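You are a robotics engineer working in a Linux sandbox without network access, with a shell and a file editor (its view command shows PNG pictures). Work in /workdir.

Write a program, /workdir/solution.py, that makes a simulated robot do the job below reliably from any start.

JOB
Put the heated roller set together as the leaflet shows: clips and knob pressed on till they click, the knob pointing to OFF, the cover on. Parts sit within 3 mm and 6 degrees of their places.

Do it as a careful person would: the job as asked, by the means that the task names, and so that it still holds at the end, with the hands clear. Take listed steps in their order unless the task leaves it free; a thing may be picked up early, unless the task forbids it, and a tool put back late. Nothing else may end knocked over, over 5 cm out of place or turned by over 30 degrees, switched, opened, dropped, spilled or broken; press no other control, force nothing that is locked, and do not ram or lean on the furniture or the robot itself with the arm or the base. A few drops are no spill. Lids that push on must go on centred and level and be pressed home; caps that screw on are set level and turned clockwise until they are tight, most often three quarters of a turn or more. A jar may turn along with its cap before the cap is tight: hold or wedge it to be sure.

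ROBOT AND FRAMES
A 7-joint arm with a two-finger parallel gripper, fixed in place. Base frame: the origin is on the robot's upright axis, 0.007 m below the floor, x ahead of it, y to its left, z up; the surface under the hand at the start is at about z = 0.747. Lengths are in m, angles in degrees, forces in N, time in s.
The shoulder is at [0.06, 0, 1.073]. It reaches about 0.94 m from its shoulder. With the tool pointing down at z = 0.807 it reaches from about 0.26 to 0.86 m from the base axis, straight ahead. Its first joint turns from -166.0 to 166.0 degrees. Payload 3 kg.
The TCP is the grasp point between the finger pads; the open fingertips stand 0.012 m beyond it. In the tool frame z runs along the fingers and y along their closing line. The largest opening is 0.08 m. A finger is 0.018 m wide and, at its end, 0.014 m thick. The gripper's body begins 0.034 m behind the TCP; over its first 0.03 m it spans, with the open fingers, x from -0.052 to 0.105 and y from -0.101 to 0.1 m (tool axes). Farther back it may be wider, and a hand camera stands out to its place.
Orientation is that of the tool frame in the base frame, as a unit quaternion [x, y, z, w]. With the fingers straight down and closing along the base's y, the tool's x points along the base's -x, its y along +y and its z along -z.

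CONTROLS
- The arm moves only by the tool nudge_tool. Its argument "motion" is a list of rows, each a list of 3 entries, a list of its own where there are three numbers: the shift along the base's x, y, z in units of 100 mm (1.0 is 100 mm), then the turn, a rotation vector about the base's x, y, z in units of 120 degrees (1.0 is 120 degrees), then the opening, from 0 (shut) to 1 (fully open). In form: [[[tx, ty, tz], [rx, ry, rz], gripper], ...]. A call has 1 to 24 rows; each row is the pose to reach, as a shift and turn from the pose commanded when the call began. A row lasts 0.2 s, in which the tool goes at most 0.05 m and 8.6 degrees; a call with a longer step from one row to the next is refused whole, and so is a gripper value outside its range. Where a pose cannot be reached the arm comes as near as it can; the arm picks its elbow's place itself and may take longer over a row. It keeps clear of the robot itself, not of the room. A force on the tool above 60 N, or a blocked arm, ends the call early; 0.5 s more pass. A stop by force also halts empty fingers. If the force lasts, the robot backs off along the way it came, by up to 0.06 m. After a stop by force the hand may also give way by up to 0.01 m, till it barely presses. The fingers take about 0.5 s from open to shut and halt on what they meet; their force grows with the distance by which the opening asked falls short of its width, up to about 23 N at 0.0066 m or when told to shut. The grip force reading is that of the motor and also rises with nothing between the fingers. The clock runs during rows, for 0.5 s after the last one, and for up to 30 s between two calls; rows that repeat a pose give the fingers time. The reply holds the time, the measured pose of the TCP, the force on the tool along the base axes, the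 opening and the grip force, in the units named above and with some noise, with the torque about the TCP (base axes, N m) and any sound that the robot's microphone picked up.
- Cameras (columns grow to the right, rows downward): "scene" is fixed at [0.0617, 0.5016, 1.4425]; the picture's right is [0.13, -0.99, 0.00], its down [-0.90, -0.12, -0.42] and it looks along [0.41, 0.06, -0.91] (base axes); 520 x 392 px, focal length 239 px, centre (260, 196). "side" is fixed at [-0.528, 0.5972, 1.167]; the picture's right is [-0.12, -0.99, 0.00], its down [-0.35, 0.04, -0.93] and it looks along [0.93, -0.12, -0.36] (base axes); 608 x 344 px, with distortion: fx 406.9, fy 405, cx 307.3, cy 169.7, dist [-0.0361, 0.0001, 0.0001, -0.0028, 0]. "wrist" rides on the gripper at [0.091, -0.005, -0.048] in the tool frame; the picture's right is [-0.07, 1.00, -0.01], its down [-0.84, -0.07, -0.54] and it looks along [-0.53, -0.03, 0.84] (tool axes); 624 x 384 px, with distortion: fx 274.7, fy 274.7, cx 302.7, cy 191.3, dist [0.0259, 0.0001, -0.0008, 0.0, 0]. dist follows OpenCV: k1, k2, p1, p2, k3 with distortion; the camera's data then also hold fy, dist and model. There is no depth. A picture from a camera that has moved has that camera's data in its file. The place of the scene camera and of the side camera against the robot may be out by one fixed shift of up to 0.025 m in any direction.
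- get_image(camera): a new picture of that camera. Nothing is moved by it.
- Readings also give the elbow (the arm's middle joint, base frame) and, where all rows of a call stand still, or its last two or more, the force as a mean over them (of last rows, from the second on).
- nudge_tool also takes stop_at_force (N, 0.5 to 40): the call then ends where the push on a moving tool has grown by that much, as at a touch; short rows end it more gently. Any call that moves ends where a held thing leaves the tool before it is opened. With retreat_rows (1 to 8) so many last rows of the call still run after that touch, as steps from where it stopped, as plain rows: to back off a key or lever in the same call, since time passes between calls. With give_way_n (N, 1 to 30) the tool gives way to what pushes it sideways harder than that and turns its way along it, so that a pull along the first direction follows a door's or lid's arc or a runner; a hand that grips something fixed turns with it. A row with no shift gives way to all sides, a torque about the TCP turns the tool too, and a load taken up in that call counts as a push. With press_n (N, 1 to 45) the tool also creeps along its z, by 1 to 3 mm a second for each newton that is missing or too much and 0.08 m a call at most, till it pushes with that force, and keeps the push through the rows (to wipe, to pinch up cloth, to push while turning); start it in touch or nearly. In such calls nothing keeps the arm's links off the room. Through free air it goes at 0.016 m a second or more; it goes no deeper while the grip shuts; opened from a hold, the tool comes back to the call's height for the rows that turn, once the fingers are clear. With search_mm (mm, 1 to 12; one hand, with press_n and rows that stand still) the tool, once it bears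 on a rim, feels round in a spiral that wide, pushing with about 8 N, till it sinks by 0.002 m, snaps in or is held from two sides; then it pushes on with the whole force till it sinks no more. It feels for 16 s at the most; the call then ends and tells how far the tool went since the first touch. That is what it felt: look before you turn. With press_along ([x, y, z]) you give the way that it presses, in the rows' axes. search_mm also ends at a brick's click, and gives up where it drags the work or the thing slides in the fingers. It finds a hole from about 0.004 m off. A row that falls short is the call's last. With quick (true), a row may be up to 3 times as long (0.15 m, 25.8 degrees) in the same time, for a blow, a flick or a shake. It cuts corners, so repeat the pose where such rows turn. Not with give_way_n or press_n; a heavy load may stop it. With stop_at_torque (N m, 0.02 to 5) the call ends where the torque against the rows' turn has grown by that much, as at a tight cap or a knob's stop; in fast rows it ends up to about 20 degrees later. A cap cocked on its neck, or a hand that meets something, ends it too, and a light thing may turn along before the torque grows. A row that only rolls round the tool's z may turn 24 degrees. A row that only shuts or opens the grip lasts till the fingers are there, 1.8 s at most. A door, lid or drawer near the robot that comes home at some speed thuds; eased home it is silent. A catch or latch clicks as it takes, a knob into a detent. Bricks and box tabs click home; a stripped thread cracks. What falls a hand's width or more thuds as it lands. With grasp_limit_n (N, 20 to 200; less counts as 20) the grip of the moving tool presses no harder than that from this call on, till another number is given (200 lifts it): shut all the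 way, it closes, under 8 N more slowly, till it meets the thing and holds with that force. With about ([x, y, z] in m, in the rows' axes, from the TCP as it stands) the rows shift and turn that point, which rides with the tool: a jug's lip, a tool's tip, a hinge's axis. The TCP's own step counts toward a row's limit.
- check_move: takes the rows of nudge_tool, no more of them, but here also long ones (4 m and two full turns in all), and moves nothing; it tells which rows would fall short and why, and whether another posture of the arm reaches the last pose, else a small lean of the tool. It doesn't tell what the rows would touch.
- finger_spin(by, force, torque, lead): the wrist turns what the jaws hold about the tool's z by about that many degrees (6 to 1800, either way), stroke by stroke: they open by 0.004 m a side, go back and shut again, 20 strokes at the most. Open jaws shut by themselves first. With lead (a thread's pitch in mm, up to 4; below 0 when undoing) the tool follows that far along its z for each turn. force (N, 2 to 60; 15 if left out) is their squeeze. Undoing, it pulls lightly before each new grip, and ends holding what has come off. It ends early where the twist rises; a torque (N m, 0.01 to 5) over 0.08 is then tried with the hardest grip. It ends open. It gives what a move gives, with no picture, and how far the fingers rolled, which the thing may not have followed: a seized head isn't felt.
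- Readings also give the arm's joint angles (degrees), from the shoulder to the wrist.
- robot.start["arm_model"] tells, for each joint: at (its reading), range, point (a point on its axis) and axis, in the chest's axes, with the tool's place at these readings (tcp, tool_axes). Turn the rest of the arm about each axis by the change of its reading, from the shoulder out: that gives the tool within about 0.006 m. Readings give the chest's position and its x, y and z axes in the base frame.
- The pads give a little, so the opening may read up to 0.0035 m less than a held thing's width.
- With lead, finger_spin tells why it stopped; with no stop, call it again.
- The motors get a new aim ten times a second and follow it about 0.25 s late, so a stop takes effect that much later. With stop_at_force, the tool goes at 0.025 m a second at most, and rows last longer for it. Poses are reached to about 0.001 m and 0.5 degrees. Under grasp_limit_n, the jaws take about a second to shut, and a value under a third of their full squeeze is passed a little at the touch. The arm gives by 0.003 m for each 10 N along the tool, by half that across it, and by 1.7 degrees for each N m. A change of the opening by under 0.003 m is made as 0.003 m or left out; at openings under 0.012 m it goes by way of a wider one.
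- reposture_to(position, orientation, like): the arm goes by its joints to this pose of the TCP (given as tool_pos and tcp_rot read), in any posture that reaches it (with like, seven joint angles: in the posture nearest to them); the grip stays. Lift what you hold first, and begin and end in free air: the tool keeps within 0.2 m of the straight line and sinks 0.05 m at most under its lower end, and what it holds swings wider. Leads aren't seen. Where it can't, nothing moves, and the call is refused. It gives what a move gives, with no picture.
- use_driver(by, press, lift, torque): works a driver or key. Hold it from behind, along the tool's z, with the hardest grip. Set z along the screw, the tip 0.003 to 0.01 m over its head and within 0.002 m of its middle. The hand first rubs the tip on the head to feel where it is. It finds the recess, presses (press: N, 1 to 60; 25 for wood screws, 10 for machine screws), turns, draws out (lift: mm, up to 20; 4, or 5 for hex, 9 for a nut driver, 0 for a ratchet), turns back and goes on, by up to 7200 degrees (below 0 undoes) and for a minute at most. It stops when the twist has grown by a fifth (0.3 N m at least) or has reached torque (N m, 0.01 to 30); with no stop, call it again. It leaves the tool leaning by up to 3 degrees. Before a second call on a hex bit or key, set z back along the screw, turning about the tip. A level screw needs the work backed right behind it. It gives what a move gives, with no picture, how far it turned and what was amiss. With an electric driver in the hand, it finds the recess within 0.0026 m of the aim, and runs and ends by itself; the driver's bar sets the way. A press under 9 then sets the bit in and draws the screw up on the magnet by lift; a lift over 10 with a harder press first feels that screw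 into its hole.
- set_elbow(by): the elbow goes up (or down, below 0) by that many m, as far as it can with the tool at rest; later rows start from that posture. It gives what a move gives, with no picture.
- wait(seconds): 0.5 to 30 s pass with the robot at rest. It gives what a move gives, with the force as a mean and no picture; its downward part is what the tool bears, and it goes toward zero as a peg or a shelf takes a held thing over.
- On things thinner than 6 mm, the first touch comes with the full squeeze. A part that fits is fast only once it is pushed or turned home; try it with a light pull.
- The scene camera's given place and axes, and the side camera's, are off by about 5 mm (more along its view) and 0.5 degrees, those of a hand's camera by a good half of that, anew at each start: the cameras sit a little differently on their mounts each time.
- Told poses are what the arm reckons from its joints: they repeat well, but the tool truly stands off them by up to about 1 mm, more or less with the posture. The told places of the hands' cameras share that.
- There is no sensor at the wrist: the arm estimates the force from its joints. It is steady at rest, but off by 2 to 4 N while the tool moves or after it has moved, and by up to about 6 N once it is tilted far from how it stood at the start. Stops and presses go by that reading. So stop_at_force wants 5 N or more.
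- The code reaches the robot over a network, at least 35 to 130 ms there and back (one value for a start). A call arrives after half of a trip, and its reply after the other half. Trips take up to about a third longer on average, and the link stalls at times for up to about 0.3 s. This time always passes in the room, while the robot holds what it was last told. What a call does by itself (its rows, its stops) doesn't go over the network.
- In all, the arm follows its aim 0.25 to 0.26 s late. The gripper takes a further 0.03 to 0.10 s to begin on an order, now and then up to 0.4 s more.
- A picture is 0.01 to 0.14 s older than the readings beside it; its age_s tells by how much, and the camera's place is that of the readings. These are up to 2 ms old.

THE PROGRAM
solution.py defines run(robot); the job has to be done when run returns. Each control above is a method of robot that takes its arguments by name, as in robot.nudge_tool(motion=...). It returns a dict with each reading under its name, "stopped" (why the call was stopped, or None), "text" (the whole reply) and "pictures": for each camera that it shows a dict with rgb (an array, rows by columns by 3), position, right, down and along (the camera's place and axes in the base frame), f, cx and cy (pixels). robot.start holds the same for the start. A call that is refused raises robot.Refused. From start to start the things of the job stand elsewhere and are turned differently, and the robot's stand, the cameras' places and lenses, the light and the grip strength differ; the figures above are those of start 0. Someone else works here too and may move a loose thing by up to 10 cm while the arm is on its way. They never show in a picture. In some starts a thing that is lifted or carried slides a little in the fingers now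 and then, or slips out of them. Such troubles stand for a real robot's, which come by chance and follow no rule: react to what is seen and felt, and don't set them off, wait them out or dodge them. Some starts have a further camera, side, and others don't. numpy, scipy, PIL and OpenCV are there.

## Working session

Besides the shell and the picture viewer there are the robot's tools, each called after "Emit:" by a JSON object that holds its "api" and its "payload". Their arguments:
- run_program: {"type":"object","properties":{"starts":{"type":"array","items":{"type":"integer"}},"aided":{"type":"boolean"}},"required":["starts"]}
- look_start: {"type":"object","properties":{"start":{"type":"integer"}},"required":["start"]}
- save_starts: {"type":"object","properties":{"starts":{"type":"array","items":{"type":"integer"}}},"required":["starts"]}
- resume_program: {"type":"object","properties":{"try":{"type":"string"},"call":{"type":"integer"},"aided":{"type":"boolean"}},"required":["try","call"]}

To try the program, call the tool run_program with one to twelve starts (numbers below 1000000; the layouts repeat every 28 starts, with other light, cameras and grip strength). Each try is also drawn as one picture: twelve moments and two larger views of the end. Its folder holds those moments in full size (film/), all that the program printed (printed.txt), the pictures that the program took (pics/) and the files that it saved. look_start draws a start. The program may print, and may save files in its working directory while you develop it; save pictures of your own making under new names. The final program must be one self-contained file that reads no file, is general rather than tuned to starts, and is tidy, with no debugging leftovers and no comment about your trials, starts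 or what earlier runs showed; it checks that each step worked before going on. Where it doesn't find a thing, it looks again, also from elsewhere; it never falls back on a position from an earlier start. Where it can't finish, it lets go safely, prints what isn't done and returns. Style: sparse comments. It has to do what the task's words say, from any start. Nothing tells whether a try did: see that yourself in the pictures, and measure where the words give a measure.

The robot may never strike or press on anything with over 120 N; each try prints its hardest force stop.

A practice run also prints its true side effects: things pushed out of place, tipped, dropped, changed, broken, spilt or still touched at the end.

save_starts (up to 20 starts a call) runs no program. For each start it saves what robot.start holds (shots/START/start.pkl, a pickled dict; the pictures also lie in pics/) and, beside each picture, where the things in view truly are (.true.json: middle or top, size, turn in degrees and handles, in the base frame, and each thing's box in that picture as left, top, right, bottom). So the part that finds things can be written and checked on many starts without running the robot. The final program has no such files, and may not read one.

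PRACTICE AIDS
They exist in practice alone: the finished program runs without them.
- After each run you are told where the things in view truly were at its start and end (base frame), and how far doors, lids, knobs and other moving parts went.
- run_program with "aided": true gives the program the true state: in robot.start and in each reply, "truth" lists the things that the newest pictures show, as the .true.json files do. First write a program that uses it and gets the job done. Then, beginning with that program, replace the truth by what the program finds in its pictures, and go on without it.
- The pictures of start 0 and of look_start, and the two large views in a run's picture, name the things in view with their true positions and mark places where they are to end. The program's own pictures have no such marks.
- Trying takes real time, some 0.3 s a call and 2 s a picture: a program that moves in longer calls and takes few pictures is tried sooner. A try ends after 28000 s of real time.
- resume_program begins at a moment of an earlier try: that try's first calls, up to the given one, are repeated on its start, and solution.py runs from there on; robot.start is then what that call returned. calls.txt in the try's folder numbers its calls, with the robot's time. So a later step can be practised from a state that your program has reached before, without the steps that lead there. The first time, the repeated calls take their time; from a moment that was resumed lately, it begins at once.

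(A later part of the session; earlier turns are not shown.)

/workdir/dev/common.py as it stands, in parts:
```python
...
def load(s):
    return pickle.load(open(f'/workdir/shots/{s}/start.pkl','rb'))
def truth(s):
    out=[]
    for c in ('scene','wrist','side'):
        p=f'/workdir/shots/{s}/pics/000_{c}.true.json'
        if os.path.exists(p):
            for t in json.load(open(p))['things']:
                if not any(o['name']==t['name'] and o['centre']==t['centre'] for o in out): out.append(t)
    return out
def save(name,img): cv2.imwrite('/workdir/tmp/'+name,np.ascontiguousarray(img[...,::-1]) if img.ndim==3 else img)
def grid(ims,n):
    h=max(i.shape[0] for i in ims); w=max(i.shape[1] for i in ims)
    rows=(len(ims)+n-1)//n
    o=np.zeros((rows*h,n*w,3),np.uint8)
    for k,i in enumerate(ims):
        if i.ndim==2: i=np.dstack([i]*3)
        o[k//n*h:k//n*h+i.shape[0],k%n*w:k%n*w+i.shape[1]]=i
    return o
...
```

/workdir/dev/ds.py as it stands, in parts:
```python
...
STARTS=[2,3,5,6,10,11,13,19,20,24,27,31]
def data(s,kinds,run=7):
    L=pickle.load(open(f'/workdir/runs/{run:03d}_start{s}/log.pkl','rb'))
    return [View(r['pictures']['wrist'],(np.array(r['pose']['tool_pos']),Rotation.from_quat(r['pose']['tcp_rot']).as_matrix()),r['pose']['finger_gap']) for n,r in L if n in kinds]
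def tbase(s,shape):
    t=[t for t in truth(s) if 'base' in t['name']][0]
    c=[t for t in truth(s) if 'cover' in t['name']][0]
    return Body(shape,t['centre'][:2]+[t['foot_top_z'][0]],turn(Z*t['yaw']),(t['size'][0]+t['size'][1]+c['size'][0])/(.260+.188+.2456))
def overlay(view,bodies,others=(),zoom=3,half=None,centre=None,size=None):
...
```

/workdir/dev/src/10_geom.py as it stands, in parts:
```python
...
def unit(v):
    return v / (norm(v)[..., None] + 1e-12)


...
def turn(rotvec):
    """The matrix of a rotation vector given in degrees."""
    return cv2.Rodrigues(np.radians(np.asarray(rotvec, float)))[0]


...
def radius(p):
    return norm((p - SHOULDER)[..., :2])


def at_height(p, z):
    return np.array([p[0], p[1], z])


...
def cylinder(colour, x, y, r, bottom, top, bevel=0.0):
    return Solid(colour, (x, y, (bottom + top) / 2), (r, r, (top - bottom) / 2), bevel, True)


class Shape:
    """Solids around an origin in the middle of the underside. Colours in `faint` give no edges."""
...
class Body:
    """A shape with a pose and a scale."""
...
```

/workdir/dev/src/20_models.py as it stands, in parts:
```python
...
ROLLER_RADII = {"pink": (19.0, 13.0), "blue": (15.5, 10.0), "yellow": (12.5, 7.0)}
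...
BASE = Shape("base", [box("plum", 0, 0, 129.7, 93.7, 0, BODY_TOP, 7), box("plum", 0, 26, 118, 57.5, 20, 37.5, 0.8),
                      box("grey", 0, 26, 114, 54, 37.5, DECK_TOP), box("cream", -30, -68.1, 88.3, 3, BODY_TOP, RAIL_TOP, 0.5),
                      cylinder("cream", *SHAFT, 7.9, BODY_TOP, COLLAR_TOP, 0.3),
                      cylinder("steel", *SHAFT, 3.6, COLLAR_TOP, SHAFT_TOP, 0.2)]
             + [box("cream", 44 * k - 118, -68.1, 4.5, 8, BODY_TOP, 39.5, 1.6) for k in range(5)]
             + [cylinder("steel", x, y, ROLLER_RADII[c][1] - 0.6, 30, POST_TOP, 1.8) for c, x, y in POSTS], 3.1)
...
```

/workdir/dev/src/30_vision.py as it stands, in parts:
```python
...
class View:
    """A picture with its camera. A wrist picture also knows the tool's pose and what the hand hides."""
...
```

```bash
cd /workdir && cat dev/src/20_models.py && cat dev/src/30_vision.py
```

```text
# ---------------------------------------------------------------- the parts, in mm at scale 1

TINTS = {"plum": (312, 30, 0.22), "teal": (170, 22, 0.3), "blue": (215, 20, 0.15),
         "pink": (342, 18, 0.2), "yellow": (50, 14, 0.35), "red": (358, 16, 0.3)}
ROLLER_RADII = {"pink": (19.0, 13.0), "blue": (15.5, 10.0), "yellow": (12.5, 7.0)}
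POSTS = ([(c, 58 * k - 87, 54) for k, c in enumerate(("pink", "blue", "pink", "pink"))]
         + [(c, 47 * k - 94, -2) for k, c in enumerate(("yellow", "blue", "yellow", "blue", "yellow"))])
BAYS = [(44 * k - 96, -68) for k in range(4)]
SHAFT = (96, -66)
BODY_TOP, DECK_TOP, RAIL_TOP, COLLAR_TOP, SHAFT_TOP, POST_TOP = 31.1, 38.2, 44.4, 32.7, 42.7, 79.0

BASE = Shape("base", [box("plum", 0, 0, 129.7, 93.7, 0, BODY_TOP, 7), box("plum", 0, 26, 118, 57.5, 20, 37.5, 0.8),
                      box("grey", 0, 26, 114, 54, 37.5, DECK_TOP), box("cream", -30, -68.1, 88.3, 3, BODY_TOP, RAIL_TOP, 0.5),
                      cylinder("cream", *SHAFT, 7.9, BODY_TOP, COLLAR_TOP, 0.3),
                      cylinder("steel", *SHAFT, 3.6, COLLAR_TOP, SHAFT_TOP, 0.2)]
             + [box("cream", 44 * k - 118, -68.1, 4.5, 8, BODY_TOP, 39.5, 1.6) for k in range(5)]
             + [cylinder("steel", x, y, ROLLER_RADII[c][1] - 0.6, 30, POST_TOP, 1.8) for c, x, y in POSTS], 3.1)


def hand_solids(gap):
    """The hand in the tool frame: fingertips, fingers, body, rear box, stalk and camera."""
    y = gap / 2 / MM
    return ([box("hand", 0, s * (y + 7), 9, 7, -7, 12) for s in (1, -1)]
            + [box("hand", 0, s * (y + 16), 10.5, 10.5, -36, -7) for s in (1, -1)]
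            + [box("hand", 0, 0, 20, 101, -60, -35), box("hand", 0, 0, 30, 104, -104, -60),
               box("hand", -37, 0, 15, 19, -92, -46), box("hand", 55, 0, 25, 8, -100, -68),
               box("hand", 92, 0, 19, 21, -90, -42)])


COVER = None
# ---------------------------------------------------------------- pictures

def sample(image, uv, nearest=False):
    uv = np.asarray(uv, np.float32)
    flat = uv.reshape(-1, 2)
    padded = np.resize(flat, (len(flat) // 1024 + 1, 1024, 2))
    out = cv2.remap(image, padded, None, cv2.INTER_NEAREST if nearest else cv2.INTER_LINEAR)
    return out.reshape((-1,) + image.shape[2:])[:len(flat)].reshape(uv.shape[:-1] + image.shape[2:])


def ramp(value, low, high):
    return np.clip((value - low) / (high - low), 0, 1)


class View:
    """A picture with its camera. A wrist picture also knows the tool's pose and what the hand hides."""

    def __init__(self, picture, tool=None, gap=0.0):
        self.rgb = np.asarray(picture["rgb"], np.float32)
        self.told = (np.array(picture["position"], float), Rotation.from_matrix(
            np.array([picture[k] for k in ("right", "down", "along")], float).T).as_matrix())
        self.eye, self.axes = self.told
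        self.focal = np.array([picture["f"], picture.get("fy", picture["f"])])
        self.centre = np.array([picture["cx"], picture["cy"]]) - 0.5
        self.dist = np.array(picture.get("dist", np.zeros(5)), float)
        self.tool, self.tints = tool, {}
        self.clear = np.zeros(self.rgb.shape[:2], np.float32)
        self.clear[3:-3, 3:-3] = 1
        for solid in hand_solids(gap)[:5] if tool else ():
            corners = solid.centre + (solid.half + 0.0025) * np.array(list(itertools.product((1, -1), repeat=3)))
            points = self.project(tool[0] + corners @ tool[1].T)
            cv2.fillConvexPoly(self.clear, cv2.convexHull(points.astype(np.int32)), 0)
        soft = cv2.GaussianBlur(self.rgb, (0, 0), 0.7)
        self.hsv = cv2.cvtColor(soft / 255, cv2.COLOR_RGB2HSV)
        logs = np.log(soft + 14)
        self.light = logs.mean(2)
        logs -= 0.65 * self.light[..., None]
        gx, gy = (cv2.Sobel(logs, cv2.CV_32F, k, 1 - k, scale=1 / 8) for k in (1, 0))
        self.tensor = np.dstack([dot(gx, gx), dot(gx, gy), dot(gy, gy)])

    def remount(self, mount):
        """Applies the camera's mounting error: a shift and a rotation vector in the tool frame."""
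        self.eye = self.told[0] + self.tool[1] @ mount[:3]
        self.axes = turn(self.tool[1] @ mount[3:]) @ self.told[1]

    def project(self, points):
        q = (points - self.eye) @ self.axes
        x, y = (q[..., k] / np.maximum(q[..., 2], 0.005) for k in (0, 1))
        k1, k2, p1, p2, k3 = self.dist
        r = np.minimum(x * x + y * y, 2.6)
        gain = 1 + r * (k1 + r * (k2 + r * k3)) + 2 * (p1 * np.clip(y, -2, 2) + p2 * np.clip(x, -2, 2))
        return np.stack([x * gain + p2 * r, y * gain + p1 * r], -1) * self.focal + self.centre

    def shows(self, points):
        return sample(self.clear, self.project(points)) > 0.99

    def tint(self, colour):
        """How well each pixel matches a colour, from 0 to 1."""
        if colour not in self.tints:
            hue, width, pale = TINTS[colour]
            off = np.abs(wrap(self.hsv[..., 0] - hue))
            self.tints[colour] = (ramp(off, width + 8, width) * ramp(self.hsv[..., 1], pale, pale + 0.1)
                                  * ramp(self.hsv[..., 2], 0.03, 0.06)).astype(np.float32)
        return self.tints[colour]

    def contrast(self, uv, normal):
        """The strength of an edge across `normal` at these pixels."""
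        t = sample(self.tensor, uv)
        nx, ny = normal[..., 0], normal[..., 1]
        across = np.maximum(t[..., 0] * nx * nx + 2 * t[..., 1] * nx * ny + t[..., 2] * ny * ny, 0)
        return across ** 1.5 / (t[..., 0] + t[..., 2] + 1e-9)


class Outline:
    """The edges of a body that a view should show, given the other bodies."""

    def __init__(self, view, body, others=()):
        local, sharp, normal, tangent, owner = body.shape.outline(body.local(view.eye))
        points, sharp, normal = body.world(local), body.world(sharp), normal @ body.R.T
        colour = np.array([s.colour for s in body.shape.solids])[owner]
        distance = norm(points - view.eye)
        pixel = normal * distance[:, None] / view.focal[0]
        bodies = [body] + [b for b in others if b.shape is not COVER]
        _, which, inside = trace(bodies, view.eye, unit(points - 0.8 * pixel - view.eye))
        depth, _, outside = trace(bodies, view.eye, unit(sharp + 1.5 * pixel - view.eye))
        keep = (which == 0) & (inside == colour) & (outside != colour) & (depth > distance - 0.012)
        self.whole = max(1, np.sum(keep | (which > 0)))
        keep &= view.shows(points)
        self.view, self.local, self.colour = view, local[keep], colour[keep]
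        self.uv = view.project(points[keep])
        along = view.project(points[keep] + 1e-4 * tangent[keep] @ body.R.T) - self.uv
        self.normal = unit(along[:, ::-1] * [1, -1])
        self.normal *= np.sign(dot(self.normal, view.project((points + pixel)[keep]) - self.uv))[:, None]

    def support(self, uv):
        """The mean evidence for the edges when they lie at uv."""
        strength = self.view.contrast(uv, self.normal.astype(np.float32))
        seen = sample(self.view.clear, uv, nearest=True)
        return np.sum(seen * strength / (strength + 0.03), -1) / (np.sum(seen, -1) * 0.7 + 0.3 * len(self.uv) + 1e-6)

    def match(self, reach):
        """The nearest strong edge across each sample, within `reach` pixels, and its weight."""
        steps = spread(reach + 2, 0.25)
        line = self.uv[:, None] + steps[:, None] * self.normal[:, None]
        sideways = self.normal[:, None, ::-1] * [1, -1]
        strength = sum(self.view.contrast(line + k * sideways, self.normal[:, None]) for k in (-1, 0, 1)) / 3
        peak = (strength >= np.roll(strength, 1, 1)) & (strength > np.roll(strength, -1, 1)) & (np.abs(steps) <= reach)
        evidence = peak * strength / (strength + 0.03)
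        best = np.argmax(evidence * np.exp(-0.4 * (steps / reach) ** 2), 1)
        rgb = sum(sample(self.view.rgb, line + k * sideways) for k in (-1, 0, 1))
        rgb -= 0.5 * rgb.mean(2, keepdims=True)
        slope = norm(np.roll(rgb, 2, 1) - np.roll(rgb, -2, 1))[:, 2:-2] ** 2 + 1e-6
        offset = steps[best]
        for _ in range(3):
            pull = slope * np.exp(-0.5 * (steps[2:-2] - offset[:, None]) ** 2)
            offset = pull @ steps[2:-2] / pull.sum(1)
        return offset, evidence[np.arange(len(best)), best]

    def equations(self, body, offset, weight, reach):
        """Robustly weighted misses in pixels, the points, and the misses' gradients by the points."""
        points = body.world(self.local)
        uv = self.view.project(points)
        miss = dot(uv - self.uv, self.normal) - offset
        slope = np.stack([dot(self.view.project(points + 1e-5 * e) - uv, self.normal) for e in EYE], 1) / 1e-5
        w = weight / np.sqrt(1 + (miss / (0.25 * reach)) ** 2)
        return w * miss, points, w[:, None] * slope

    def quality(self):
        """The share of the visible edges that the picture confirms."""
        if len(self.uv) < 12:
            return 0.0
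        offset, weight = self.match(2.0)
        return float(np.mean((np.abs(offset) < 1.2) & (weight > 0.3)))


def twist_rows(slope, arm, frame):
    return np.hstack([slope @ frame, np.radians(np.cross(arm, slope) @ frame)])


def fit(views, body, others, shift, angle, frame=EYE, about=None, reaches=(4.0, 2.5, 2.0)):
    """Fits a body to the edges. `shift` and `angle` tell how far it may be off along the frame's axes."""
    about = body.middle if about is None else about
    sigma, x, start = np.concatenate([shift, angle]), np.zeros(6), body
    for reach in reaches:
        outlines = [o for o in (Outline(v, body, others) for v in views) if len(o.uv) >= 8]
        matches = [o.match(reach) for o in outlines]
        for _ in range(4):
            H, g = np.eye(6), x.copy()
            for outline, match in zip(outlines, matches):
                miss, points, slope = outline.equations(body, *match, reach)
                J = twist_rows(slope, points - about, frame) * sigma
                H, g = H + J.T @ J, g + J.T @ miss
            x = x - np.linalg.solve(H, g)
            body = start.moved(frame @ (x * sigma)[:3], turn(frame @ (x * sigma)[3:]), about)
    return body


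def slide(view, body, others, shifts):
    """The best of some shifts of a body, with its support."""
    outline = Outline(view, body, others)
    if len(outline.uv) < 8:
        return 0.0, body
    support = outline.support(view.project(body.world(outline.local) + shifts[:, None]))
    return support.max(), body.moved(shifts[np.argmax(support)])


def lattice(limit, step, a=X, b=Y):
    u = spread(limit, step)
    return (u[:, None, None] * a + u[None, :, None] * b).reshape(-1, 3)


def calibrate(views, base):
    """Finds the base's pose and scale together with the camera's mounting error."""
    count = len(views)
    sigma = np.array([0.02] * 3 + [0.02, 0.02, 10, 0.04] + [0.003] * 3 + [0.4] * 3 + ([0.0002] * 3 + [0.02] * 3) * count)
    x, start = np.zeros(len(sigma)), base
    seen_as = [slide(v, base, (), lattice(0.014, 0.001))[1] for v in views]
    seen_as = [fit([v], b, (), [0.006] * 3, [0.3, 0.3, 3], reaches=(6.0, 4.0, 3.0)) for v, b in zip(views, seen_as)]
    for reach in (3.0, 2.5, 2.0, 2.0):
        outlines = [Outline(v, b) for v, b in zip(views, seen_as)]
        matches = [o.match(reach) for o in outlines]
        for step in range(6):
            value = x * sigma
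            base = Body(BASE, start.p + value[:3], turn(value[3:6]) @ start.R, start.scale * (1 + value[6]))
            mount = value[7:13]
            H, g = np.eye(len(x)), x.copy()
            for k, (outline, match) in enumerate(zip(outlines, matches)):
                view, own = outline.view, slice(13 + 6 * k, 19 + 6 * k)
                view.remount(mount)
                seen_as[k] = base.moved(value[own][:3], turn(value[own][3:]), view.eye)
                miss, points, slope = outline.equations(seen_as[k], *match, reach if step else 40.0)
                J = np.zeros((len(miss), len(x)))
                J[:, :6], J[:, 6] = twist_rows(slope, points - base.p, EYE), dot(slope, points - base.p)
                J[:, 7:13] = -twist_rows(slope, points - view.eye, view.tool[1])
                J[:, own] = twist_rows(slope, points - view.eye, EYE)
                H, g = H + (J * sigma).T @ (J * sigma), g + (J * sigma).T @ miss
            x = x - np.linalg.solve(H, g)
    return base, mount, min(Outline(v, b).quality() for v, b in zip(views, seen_as))
```

```bash
cd /workdir && cat dev/common.py dev/ds.py dev/fitparts.py dev/calall.py dev/xlib.py dev/x1.py
```

```text
import os; os.environ["OPENBLAS_NUM_THREADS"]="1"
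import pickle, json, numpy as np, cv2, os, glob
def load(s):
    return pickle.load(open(f'/workdir/shots/{s}/start.pkl','rb'))
def truth(s):
    out=[]
    for c in ('scene','wrist','side'):
        p=f'/workdir/shots/{s}/pics/000_{c}.true.json'
        if os.path.exists(p):
            for t in json.load(open(p))['things']:
                if not any(o['name']==t['name'] and o['centre']==t['centre'] for o in out): out.append(t)
    return out
def save(name,img): cv2.imwrite('/workdir/tmp/'+name,np.ascontiguousarray(img[...,::-1]) if img.ndim==3 else img)
def grid(ims,n):
    h=max(i.shape[0] for i in ims); w=max(i.shape[1] for i in ims)
    rows=(len(ims)+n-1)//n
    o=np.zeros((rows*h,n*w,3),np.uint8)
    for k,i in enumerate(ims):
        if i.ndim==2: i=np.dstack([i]*3)
        o[k//n*h:k//n*h+i.shape[0],k%n*w:k%n*w+i.shape[1]]=i
    return o
def proj(p,X):
    X=np.asarray(X,float)-p['position']
    z=X@p['along']; x=X@p['right']/z; y=X@p['down']/z
    k=p.get('dist',np.zeros(5)); r=x*x+y*y; f=1+k[0]*r+k[1]*r*r+k[4]*r**3
    xd=x*f+2*k[2]*x*y+k[3]*(r+2*x*x); yd=y*f+k[2]*(r+2*y*y)+2*k[3]*x*y
    return np.stack([xd*p['f']+p['cx'],yd*p.get('fy',p['f'])+p['cy']],-1)
def crop(p,X,half,size,gamma=.7,flip=True):
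    u,v=proj(p,X); s=size/(2*half)*(-1 if flip else 1)
    M=np.array([[s,0,size/2-u*s],[0,s,size/2-v*s]])
    o=cv2.warpAffine(p['rgb'],M,(size,size),flags=cv2.INTER_CUBIC)
    return (255*(o/255.)**gamma).astype(np.uint8)
def log(run):
    d=glob.glob(f'/workdir/runs/{run:03d}_*')[0]
    return pickle.load(open(d+'/log.pkl','rb'))
def ray(p,uv):
    K=np.array([[p['f'],0,p['cx']],[0,p.get('fy',p['f']),p['cy']],[0,0,1]])
    x,y=cv2.undistortPoints(np.array([[uv]],float),K,np.array(p.get('dist',np.zeros(5))))[0,0]
    d=p['along']+x*p['right']+y*p['down']; return d/np.linalg.norm(d)
def tri(ps,uvs):
    A=np.zeros((3,3));b=np.zeros(3)
    for p,uv in zip(ps,uvs):
        if uv is None: continue
        d=ray(p,uv); M=np.eye(3)-np.outer(d,d); A+=M;b+=M@p['position']
    return np.linalg.solve(A,b)
np.set_printoptions(precision=3,suppress=True,linewidth=200)
from common import *
import glob as _g
exec(''.join(open(f).read() for f in sorted(_g.glob('/workdir/dev/src/*.py'))))
STARTS=[2,3,5,6,10,11,13,19,20,24,27,31]
def data(s,kinds,run=7):
    L=pickle.load(open(f'/workdir/runs/{run:03d}_start{s}/log.pkl','rb'))
    return [View(r['pictures']['wrist'],(np.array(r['pose']['tool_pos']),Rotation.from_quat(r['pose']['tcp_rot']).as_matrix()),r['pose']['finger_gap']) for n,r in L if n in kinds]
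def tbase(s,shape):
    t=[t for t in truth(s) if 'base' in t['name']][0]
    c=[t for t in truth(s) if 'cover' in t['name']][0]
    return Body(shape,t['centre'][:2]+[t['foot_top_z'][0]],turn(Z*t['yaw']),(t['size'][0]+t['size'][1]+c['size'][0])/(.260+.188+.2456))
def overlay(view,bodies,others=(),zoom=3,half=None,centre=None,size=None):
    im=(255*(view.rgb/255)**.7).astype(np.uint8)
    if half is None: M=np.array([[zoom,0,0],[0,zoom,0.]]); sz=(int(im.shape[1]*zoom),int(im.shape[0]*zoom))
    else:
        c=view.project(bodies[0].middle if centre is None else centre); zoom=size/2/half
        M=np.array([[-zoom,0,size/2+c[0]*zoom],[0,-zoom,size/2+c[1]*zoom]]); sz=(size,size)
    im=cv2.warpAffine(im,M,sz,flags=cv2.INTER_CUBIC)
    for b in bodies:
        o=Outline(view,b,[q for q in list(bodies)+list(others) if q is not b])
        if len(o.uv)==0: continue
        off,w=o.match(2.)
        for uv,d,k in zip(o.uv@M[:,:2].T+M[:,2],off,w):
            cv2.circle(im,(int(uv[0]*16),int(uv[1]*16)),12,(0,255,0) if abs(d)<1.2 and k>.3 else (255,0,0),-1,cv2.LINE_AA,4)
    return im
from fitbase import *
cal=pickle.load(open('cal.pkl','rb'))
def roller(c):
    def build(P):
        g=type('o',(),P)
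        return Shape(c,[cylinder(c,0,0,g.r,g.z0,g.z1,.3),cylinder('cream',0,0,g.rr,g.z1,g.h,g.b),cylinder('bore',0,0,g.ri,g.h,g.h+.02)],2.03)
    return build
def clip(P):
    g=type('o',(),P)
    S=[box('teal',0,0,g.px,g.py,g.z1,g.z2,g.pb)]+[box('teal',0,s*g.wy,g.wx,g.wt,g.z2-1,g.h,g.wb) for s in (1,-1)]
    S+=[box('teal',k*g.tp,s*g.ty,g.tx,g.tt,g.z0,g.z1+1,g.tb) for s in (1,-1) for k in range(-2,3)]
    return Shape('clip',S,1.23)
def knob(P):
    g=type('o',(),P)
    return Shape('knob',[cylinder('cream',0,0,g.r,g.z0,g.h,g.b)],1.5)
def cover(P):
    g=type('o',(),P)
    return Shape('cover',[box('plum',0,0,g.hx,g.hy,g.z1,g.h,g.hb),box('clear',0,0,g.x,g.y,g.z0,g.z2,g.b)],3.1)
def tpose(t,shape,s):
    R=turn(Z*t['yaw'])
    if 'clip' in t['name']: return [Body(shape,np.array(t['centre'])-R@turn(X*k)@Z*.017*cal[s][2],R@turn(X*k),cal[s][2]) for k in (90,-90)]
    return [Body(shape,t['centre'][:2]+[cal[s][0][2]],R,cal[s][2])]
if __name__=='__main__':
  ims=[]
  for n,build,P,fixed in [(c,roller(c),dict(r=r,z0=1,z1=58.5,rr=r,h=62,b=1,ri=ri+.7),('b','h')) for c,(r,ri) in ROLLER_RADII.items()]+[
    ('clip',clip,dict(px=16.5,py=10.3,z1=14.5,z2=19.5,pb=1.3,wy=8.5,wx=11.3,wt=1.9,h=34,wb=1.3,tp=7.2,ty=6.9,tx=2,tt=3.5,z0=0,tb=.9),('z0',)),
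    ('knob',knob,dict(r=14,z0=0,h=16,b=1),('b',)),('cover',cover,dict(hx=28,hy=7,z1=80,h=100,hb=2,x=123,y=63,z0=0,z2=80,b=1.5),('h','b'))]:
    it=[]; sh=build(P)
    for s in STARTS:
        v=data(s,[n])[0]; v.remount(cal[s][3]); t=min([t for t in truth(s) if n in t['name']],key=lambda t:radius(np.array(t['centre'])))
        bs=tpose(t,sh,s)
        if n=='clip': bs=[b.moved(Z*(cal[s][0][2]+.0104*b.scale-b.middle[2])) for b in bs]
        it.append((v,max([slide(v,b,(),lattice(.002,.0005)) for b in bs],key=lambda a:a[0])[1],()))
    for reach in (4,3,3,2,2,2):
        sh=build(P); it=[(v,fit([v],Body(sh,b.p,b.R,b.scale),(),[.002,.002,.00005],[.01,.01,2],reaches=(reach,)),()) for v,b,_ in it]
        P,sd=model_step(P,build,it,[k for k in P if k not in fixed],reach,np.array([.001,.001,.0002,.05,.05,2]),4)
    print(n,P,np.round([Outline(v,b).quality() for v,b,_ in it],2))
    print('   err',np.array([(b.middle-min([np.array(t['centre']) for t in truth(s) if n in t['name']],key=radius))@turn(Z*azimuth(b.p))*1e3 for s,(v,b,_) in zip(STARTS,it)]).T.round(1)[:2])
    if n in('yellow','clip','cover'): ims+=[overlay(it[k][0],[it[k][1]],half={'cover':190,'clip':40}.get(n,55),size=400) for k in (1,4,7,10)]
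  save('a.png',grid(ims,4))
from ds import *
import time
cal={}
for s in STARTS:
    t=tbase(s,BASE); V=data(s,['base'])+data(s,['survey'])[1:3];  t0=time.time()
    b,m,q=calibrate(V,t.moved(np.array([.002,-.002,.003])))
    cal[s]=(b.p,b.R,b.scale,m)
    d=[fit([v],b,(),[.003]*3,[.02,.02,1]) for v in V]
    print(s,((b.p-t.p)*1e3).round(1),rotvec(b.R@t.R.T).round(1)[2],round(b.scale/t.scale,4),(m[:3]*1e3).round(1),m[3:].round(2),round(q,2),'scatter',(np.std([x.p for x in d],0)*1e3).round(2),np.std([rotvec(x.R@b.R.T)[2] for x in d]).round(2),round(time.time()-t0,1))
pickle.dump(cal,open('cal.pkl','wb'))
import numpy as np, cv2, pickle, json
from scipy.spatial.transform import Rotation as Rot
Z=np.array([0,0,1.])
def unit(v): v=np.asarray(v,float); return v/np.linalg.norm(v)
def Rz(a): return Rot.from_euler('z',a,degrees=True).as_matrix()
def Ry(a): return Rot.from_euler('y',a,degrees=True).as_matrix()
DOWN=np.diag([-1.,1,-1])
def down(yaw,pitch=0): return Rz(yaw)@Ry(-pitch)@DOWN
class Arm:
    def __init__(s,robot):
        s.r=robot; s.last=robot.start
        s.p=np.array(s.last['tool_pos']); s.R=Rot.from_quat(s.last['tcp_rot']).as_matrix(); s.g=min(1,s.last['finger_gap']/.08)
        w=robot.start['pictures'].get('wrist') or robot.get_image(camera='wrist')['pictures']['wrist']
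        s.cp=s.R.T@(w['position']-s.p); s.cR=s.R.T@np.array([w['right'],w['down'],w['along']]).T
        s.log=[]
    def move(s,p=None,R=None,g=None,step=.045,hold=0,**kw):
        p=s.p if p is None else np.array(p,float); R=s.R if R is None else R; g=s.g if g is None else g
        while True:
            d=p-s.p; rv=Rot.from_matrix(R@s.R.T).as_rotvec(degrees=True)
            n=max(1,int(np.ceil(max(np.linalg.norm(d)/step,np.linalg.norm(rv)/8))))
            m=min(n,24-hold)
            rows=[[list(d*k/n*10),list(rv*k/n/120),g] for k in range(1,m+1)]
            rows+=[rows[-1]]*hold
            s.last=s.r.nudge_tool(motion=rows,**kw)
            s.p=s.p+d*m/n; s.R=Rot.from_rotvec(rv*m/n,degrees=True).as_matrix()@s.R
            if s.last['stopped']: print('STOP',s.last['text']); s.sync(); return s.last
            if m==n: return s.last
    def sync(s):
        s.p=np.array(s.last['tool_pos']); s.R=Rot.from_quat(s.last['tcp_rot']).as_matrix()
    def view(s,target,yaw,elev,dist,g=None):
        a=Rz(yaw)@np.array([np.cos(np.radians(elev)),0,-np.sin(np.radians(elev))])
        R=down(yaw,58-elev)
        c=np.array(target)-a*dist
        s.move(c-R@s.cp,R,g)
    def shot(s,name,cam='wrist'):
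        r=s.r.get_image(camera=cam); s.log.append((name,r)); return r
    def dump(s): pickle.dump(s.log,open('log.pkl','wb'))
def run(robot):
    a=Arm(robot)
    T=robot.start['truth']; b=[t for t in T if 'base' in t['name']][0]
    zt=b['foot_top_z'][0]; B=np.array(b['centre'][:2]+[zt]); S=np.array([.06,0,0])
    azi=lambda p:np.degrees(np.arctan2(p[1],p[0]-.06)); rad=lambda p:np.hypot(p[0]-.06,p[1])
    az=azi(B)
    def shot(n):
        r=a.shot(n); r['pose']={k:a.last[k] for k in ('tool_pos','tcp_rot','finger_gap','joint angles')}
    a.log.append(('start',robot.start))
    for d in (45,15,-15,-45):
        a.move(S+Rz(az+d)@[.52,0,1.07],down(az+d,-10)); shot('survey')
    Bc=B-Rz(az)@[max(0,rad(B)-.66),0,0]
    for d,pt,off,h in ((-75,-15,0,.16),(0,15,-.08,.15),(0,-25,0,.15),(75,0,-.04,.15),(150,-15,0,.16)):
        a.move(Bc+Rz(az+d)@[off,0,h],down(az+d,pt)); shot('base')
    a.move(Bc+[0,0,.17],down(az))
    for n in ('pink','blue','yellow','clip','knob','cover'):
        t=min([t for t in T if n in t['name']],key=lambda t:rad(t['centre'])); c=np.array(t['centre']); az=azi(c)
        c[2]=zt+(.16 if n=='cover' else .125)
        if n=='cover': a.move(a.p+[0,0,.04])
        far=rad(c)>.77
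        a.move(c-Rz(az)@[max(0,rad(c)-.77),0,0],down(az)); shot(n)
    a.dump()
```

View /workdir/start0/pics/000_scene.png

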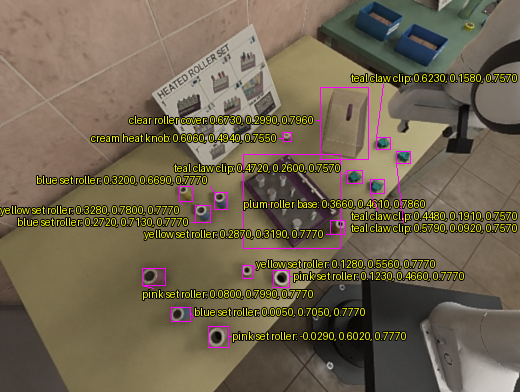

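```bash
cd /workdir && cat dev/fitbase.py; ls tmp runs | head -80; cat > dev/t.py <<'E'
from ds import *
ims=[]
for s in (2,11,24):
    ims+=[v.rgb.astype(np.uint8)[::-1,::-1] for v in data(s,['survey'])]
save('a.png',grid(ims,2)[:, :])
E
cd dev && python t.py
```

```text
from ds import *
import ds,time
P=dict(bx=125,by=90.4,bh=26,bb=4,rx=114,ry=56,rc=25,rt=34,rw=4,rb=.8,pz=28,lx=-28,ly=-62,lh=85,lw=3,lt=41,lb=.5,dp=42,dx=4,dy=8,dt=36,db=1.5,kx=91,ky=-62,cr=7.5,ct=28.5,sr=3.3,st=40,pb=54.6,yb=51.5,pf=44.5,yf=-1,pt=76,r0=11,r1=8,r2=5.5)
if os.path.exists('baseP.json'): P.update(json.load(open('baseP.json')))
def build(P,faint=()):
    g=type('o',(),P)
    S=[box('plum',0,0,g.bx,g.by,0,g.bh,g.bb),box('grey',0,g.rc,g.px,g.py,g.rt,g.pz)]
    S+=[box('plum',0,g.rc,g.rx,g.ry,20,g.rt,g.rb)]
    S+=[box('cream',g.lx,g.ly,g.lh,g.lw,g.bh,g.lt,g.lb)]+[box('cream',g.lx+k*g.dp,g.ly,g.dx,g.dy,g.bh,g.dt,g.db) for k in range(-2,3)]
    S+=[cylinder('cream',g.kx,g.ky,g.cr,g.bh,g.ct,.3),cylinder('steel',g.kx,g.ky,g.sr,g.ct,g.st,.2)]
    r=[g.r0,g.r1,g.r2]
    S+=[cylinder('steel',(k-1.5)*g.pb,g.yb,r[c],20,g.pt,1.8) for k,c in enumerate((0,1,0,0))]+[cylinder('steel',(k-2)*g.pf,g.yf,r[c],20,g.pt,1.8) for k,c in enumerate((2,1,2,1,2))]
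    return Shape('base',S,3.1,faint)
def model_step(P,build,items,free,reach,dof=6,prior=1.):
    """items: (view, body, others); per-item pose is eliminated."""
    from scipy.spatial import cKDTree
    sh=build(P); pert=[build({**P,k:P[k]+.02}) for k in free]
    H=np.eye(len(free))*prior; g=np.zeros(len(free))
    for v,b,others in items:
        b=Body(sh,b.p,b.R,b.scale); o=Outline(v,b,others)
        if len(o.uv)<20: continue
        miss,pts,slope=o.equations(b,*o.match(reach),reach)
        eye=b.local(v.eye); J=[]
        for q in pert:
            l=q.outline(eye)[0]; d,i=cKDTree(l).query(o.local); D=(l[i]-o.local)*(d<1e-4)[:,None]/.02
            J.append(dot(slope,D@b.R.T*b.scale))
        J=np.array(J).T; A=twist_rows(slope,pts-b.middle,EYE)*(np.array([.01,.01,.01,1,1,5]) if np.isscalar(dof) else dof)
        K=np.linalg.inv(A.T@A+np.eye(6))
        H+=J.T@J-J.T@A@K@A.T@J; g+=J.T@miss-J.T@A@K@A.T@miss
    d=-np.linalg.solve(H,g)
    return {**P,**{k:round(float(P[k]+x),3) for k,x in zip(free,d)}},np.sqrt(np.diag(np.linalg.inv(H)))
if __name__=='__main__':
    V=[(s,v) for s in STARTS for v in data(s,['base'])]
    sh=build(P); B=[]
    for s,v in V:
        b=tbase(s,sh); b=slide(v,b,(),lattice(.008,.001))[1]; B.append(b)
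    for it,reach in enumerate((5,3,2,2,2)):
        sh=build(P)
        B=[fit([v],Body(sh,b.p,b.R,b.scale),(),[.005]*3,[.5,.5,2],reaches=(reach,)) for (s,v),b in zip(V,B)]
        P,sd=model_step(P,build,[(v,b,()) for (s,v),b in zip(V,B)],[k for k in P if k not in('pb','pf','pt','rb','lb','rw')],reach)
        print(it,np.mean([Outline(v,b).quality() for (s,v),b in zip(V,B)]))
    print(P); json.dump(P,open('baseP.json','w'))
    save('a.png',grid([overlay(V[k][1],[B[k]],half=50,size=500,centre=B[k].world(np.array(c)*MM)) for k,c in ((21,(-100,-50,30)),(21,(90,-50,30)),(23,(-100,-50,30)),(31,(90,-50,30)),(51,(80,-50,30)),(51,(100,60,30)))],3))
runs:
003_start1
004_start1
005_start1
006_start10
006_start20
007_start10
007_start11
007_start13
007_start19
007_start2
007_start20
007_start24
007_start27
007_start3
007_start31
007_start5
007_start6

tmp:
a.png
b.png
lay.png
scenes0.png
scenes1.png
scenes2.png
```

View /workdir/tmp/a.png

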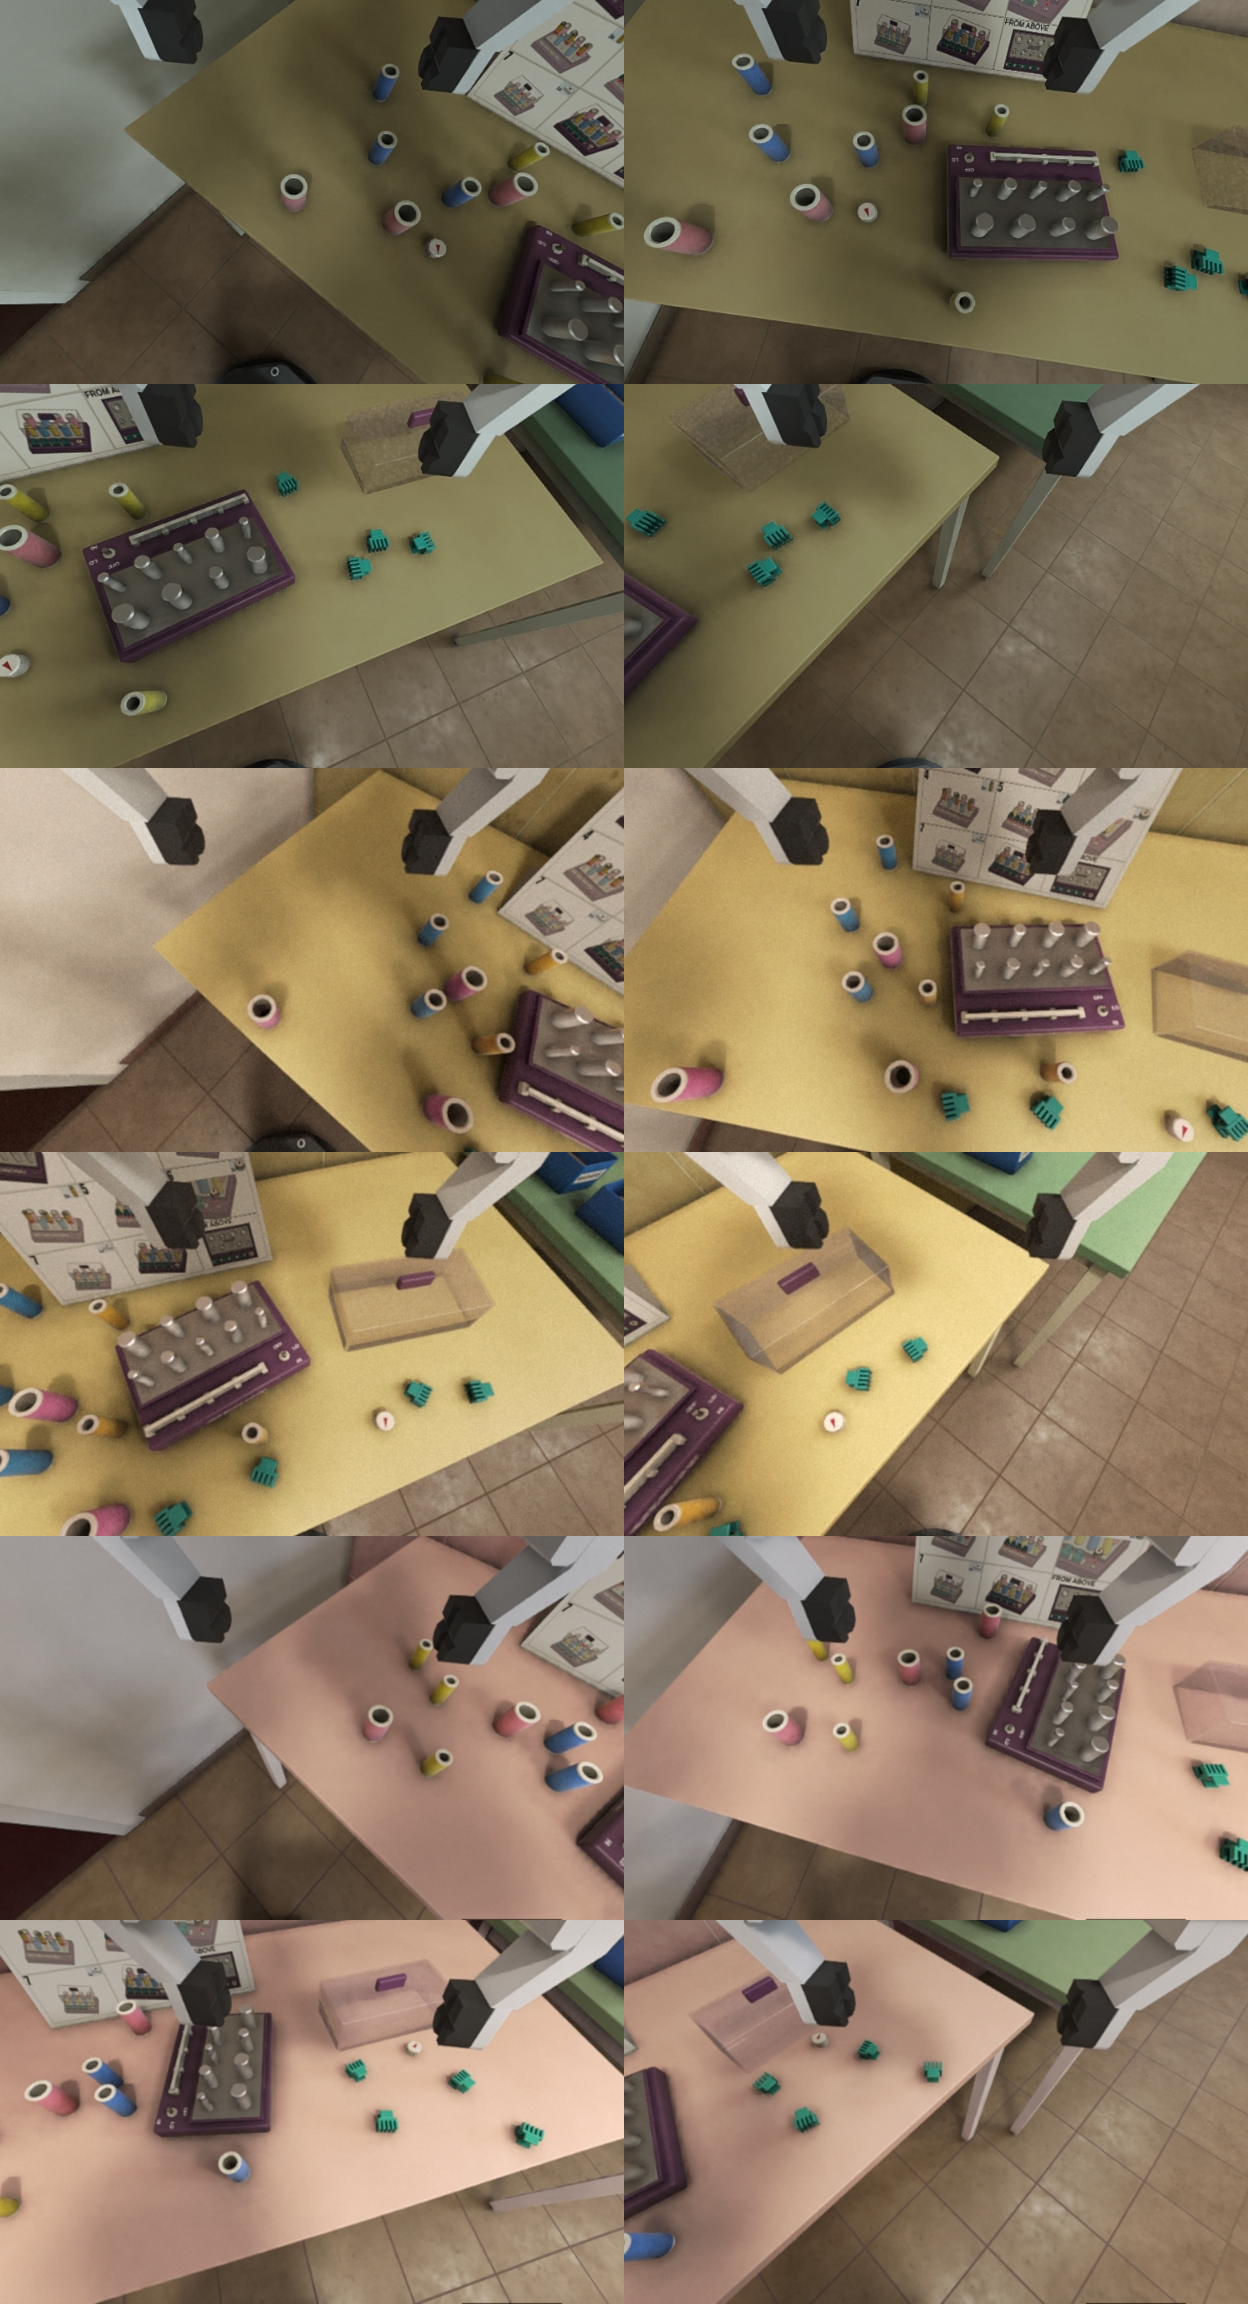

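```bash
cd /workdir/dev && cat > t.py <<'E'
from ds import *
import collections
D=collections.defaultdict(list)
for s in range(40):
    try: b=tbase(s,BASE)
    except Exception as e: continue
    for t in truth(s):
        D[t['name']].append(list(np.array(t['size'])/b.scale*1e3)+[(t['foot_top_z'][1]-t['foot_top_z'][0])/b.scale*1e3,(t['centre'][2]-b.p[2])/b.scale*1e3,t['tilt']])
for k,v in D.items(): print(k,len(v),np.mean(v,0).round(2),np.std(v,0).round(2))
print([round(tbase(s,BASE).scale,3) for s in STARTS])
E
python t.py
```

```text
plum roller base 40 [259.92 188.01  79.05  79.04  39.46   0.  ] [0.19 0.28 0.34 0.4  0.43 0.  ]
pink set roller 120 [38.   38.   62.12 61.98 31.08  0.  ] [0.27 0.27 0.29 0.35 0.34 0.  ]
blue set roller 120 [30.93 30.93 62.12 61.98 31.08  0.  ] [0.26 0.26 0.29 0.35 0.34 0.  ]
yellow set roller 120 [25.02 25.02 62.12 61.98 31.08  0.  ] [0.32 0.32 0.29 0.35 0.34 0.  ]
clear roller cover 40 [245.67 125.56  99.97 100.    50.11   0.  ] [0.26 0.29 0.27 0.35 0.35 0.  ]
teal claw clip 160 [33.   21.13 34.04 21.1  10.47 90.  ] [0.25 0.28 0.25 0.33 0.4  0.  ]
cream heat knob 40 [27.97 27.97 16.07 16.05  8.06  0.  ] [0.29 0.29 0.22 0.37 0.4  0.  ]
[0.95, 0.993, 0.993, 0.939, 0.943, 0.998, 0.973, 0.98, 0.943, 0.936, 0.957, 0.993]
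```

```bash
cd /workdir/dev && cat > t.py <<'E'
from ds import *
cal=pickle.load(open('cal.pkl','rb'))
ims=[]
for s in (3,13,24):
  for n in ('pink','yellow','clip','knob'):
    v=data(s,[n])[0]; t=min([t for t in truth(s) if n in t['name']],key=lambda t:radius(np.array(t['centre'])))
    ims.append(overlay(v,[],half=60 if n in('pink','yellow') else 42,centre=np.array(t['centre']),size=330))
save('a.png',grid(ims,4))
E
python t.py
```

```text
(no output)
```

View /workdir/tmp/a.png

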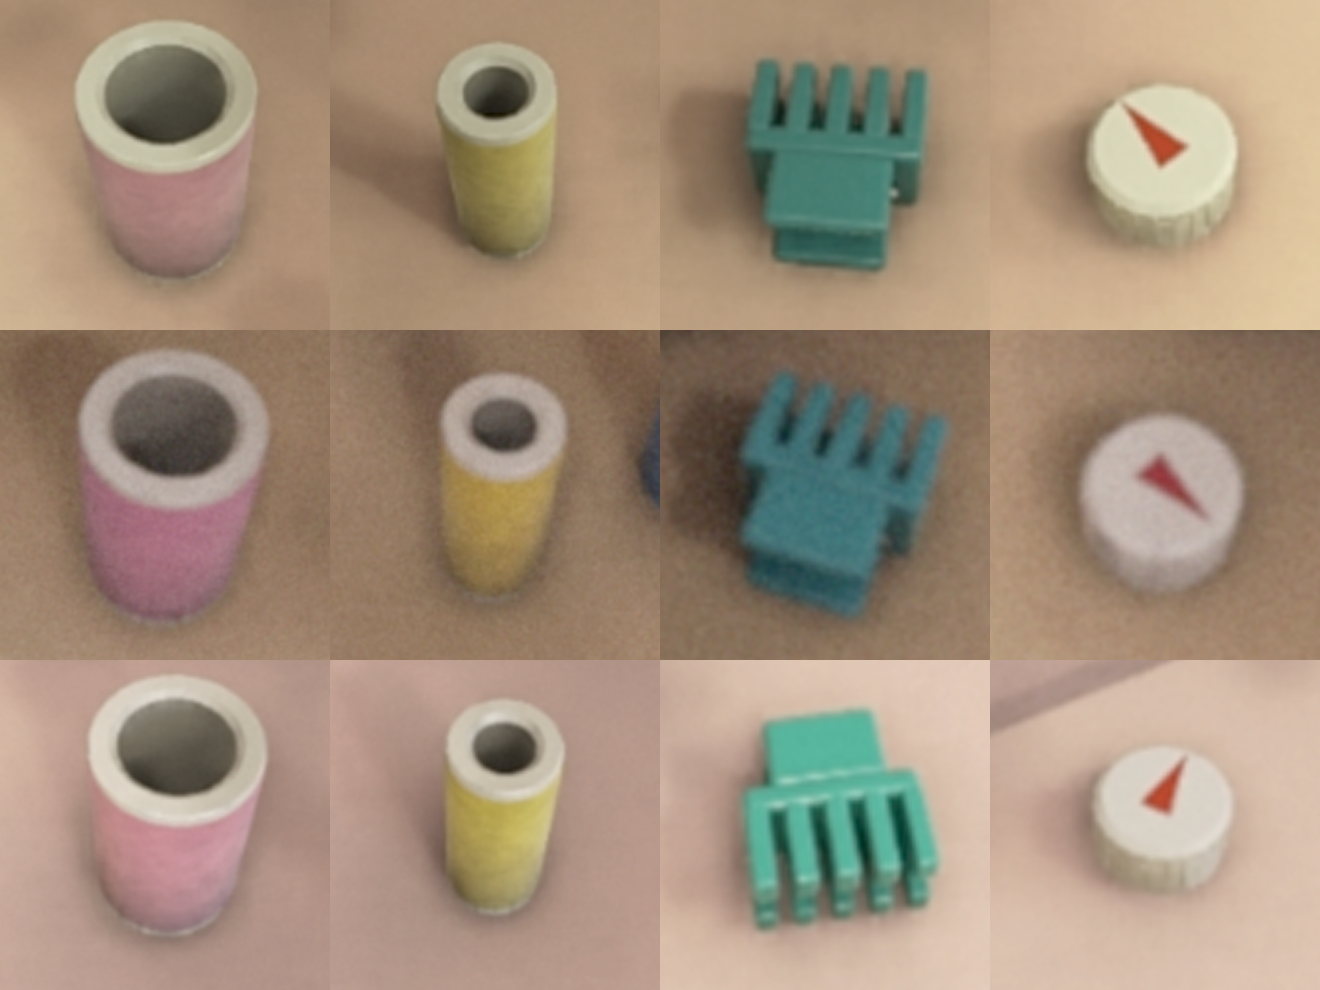

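```bash
cd /workdir/dev && python - <<'E'
p='src/20_models.py'; s=open(p).read()
s=s.replace('\n\nCOVER = None\n','')
s=s.replace('''

def hand_solids''','''ROLLERS = {c: Shape(c + " roller", [cylinder(c, 0, 0, r, 3, 59.3, 0.2), cylinder("cream", 0, 0, r, 59.3, 61.4, 0.3),
                                    cylinder("bore", 0, 0, bore, 61.4, 61.5), cylinder("rim", 0, 0, r - 2, 0, 3)],
                    faint=("rim",)) for c, (r, bore) in ROLLER_RADII.items()}
CLIP = Shape("clip", [box("teal", 0, 0, 16.4, 10.6, 14.7, 19.6, 1.8)]
             + [box("teal", 0, 8.7 * s, 10.8, 1.8, 18.6, 33.9, 1.5) for s in (1, -1)]
             + [box("teal", 7.22 * k, 7.4 * s, 2, 3.1, 0, 15.7, 1.4) for s in (1, -1) for k in range(-2, 3)], 1.2)
KNOB = Shape("knob", [cylinder("cream", 0, 0, 14, 0, 16, 1)], 1.5)
COVER = Shape("cover", [box("plum", 0, 0, 29, 6.3, 80, 100, 2), box("clear", 0, 0, 122.6, 62.6, 0, 80, 1.5)], 3.1)


def hand_solids''')
open(p,'w').write(s+'\n\n')
E
cat >> ds.py <<'E'
def sview(s,cam='wrist'):
    st=load(s); p=st['pictures'].get(cam)
    if p is None: return None
    return View(p,(np.array(st['tool_pos']),Rotation.from_quat(st['tcp_rot']).as_matrix()),st['finger_gap']) if cam=='wrist' else View(p)
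def tbodies(s):
    b=tbase(s,BASE); out=[b]
    for t in truth(s):
        n=t['name']; R=turn(Z*t['yaw']); c=np.array(t['centre'])
        if 'base' in n: continue
        if 'clip' in n: R=R@turn(X*90); out.append(Body(CLIP,c-R@Z*.017*b.scale,R,b.scale))
        else: out.append(Body(KNOB if 'knob' in n else COVER if 'cover' in n else ROLLERS[n.split()[0]],at_height(c,b.p[2]),R,b.scale))
    return out
def pixrays(v):
    h,w=v.rgb.shape[:2]; uv=np.stack(np.meshgrid(np.arange(w),np.arange(h)),-1).reshape(-1,1,2).astype(float)
    K=np.array([[v.focal[0],0,v.centre[0]],[0,v.focal[1],v.centre[1]],[0,0,1]])
    xy=cv2.undistortPoints(uv,K,v.dist)[:,0]
    return unit(np.c_[xy,np.ones(len(xy))]@v.axes.T)
E
cat src/20_models.py | tail -22
```

```text
             + [box("cream", 44 * k - 118, -68.1, 4.5, 8, BODY_TOP, 39.5, 1.6) for k in range(5)]
             + [cylinder("steel", x, y, ROLLER_RADII[c][1] - 0.6, 30, POST_TOP, 1.8) for c, x, y in POSTS], 3.1)
ROLLERS = {c: Shape(c + " roller", [cylinder(c, 0, 0, r, 3, 59.3, 0.2), cylinder("cream", 0, 0, r, 59.3, 61.4, 0.3),
                                    cylinder("bore", 0, 0, bore, 61.4, 61.5), cylinder("rim", 0, 0, r - 2, 0, 3)],
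                    faint=("rim",)) for c, (r, bore) in ROLLER_RADII.items()}
CLIP = Shape("clip", [box("teal", 0, 0, 16.4, 10.6, 14.7, 19.6, 1.8)]
             + [box("teal", 0, 8.7 * s, 10.8, 1.8, 18.6, 33.9, 1.5) for s in (1, -1)]
             + [box("teal", 7.22 * k, 7.4 * s, 2, 3.1, 0, 15.7, 1.4) for s in (1, -1) for k in range(-2, 3)], 1.2)
KNOB = Shape("knob", [cylinder("cream", 0, 0, 14, 0, 16, 1)], 1.5)
COVER = Shape("cover", [box("plum", 0, 0, 29, 6.3, 80, 100, 2), box("clear", 0, 0, 122.6, 62.6, 0, 80, 1.5)], 3.1)


def hand_solids(gap):
    """The hand in the tool frame: fingertips, fingers, body, rear box, stalk and camera."""
    y = gap / 2 / MM
    return ([box("hand", 0, s * (y + 7), 9, 7, -7, 12) for s in (1, -1)]
            + [box("hand", 0, s * (y + 16), 10.5, 10.5, -36, -7) for s in (1, -1)]
            + [box("hand", 0, 0, 20, 101, -60, -35), box("hand", 0, 0, 30, 104, -104, -60),
               box("hand", -37, 0, 15, 19, -92, -46), box("hand", 55, 0, 25, 8, -100, -68),
               box("hand", 92, 0, 19, 21, -90, -42)])
```

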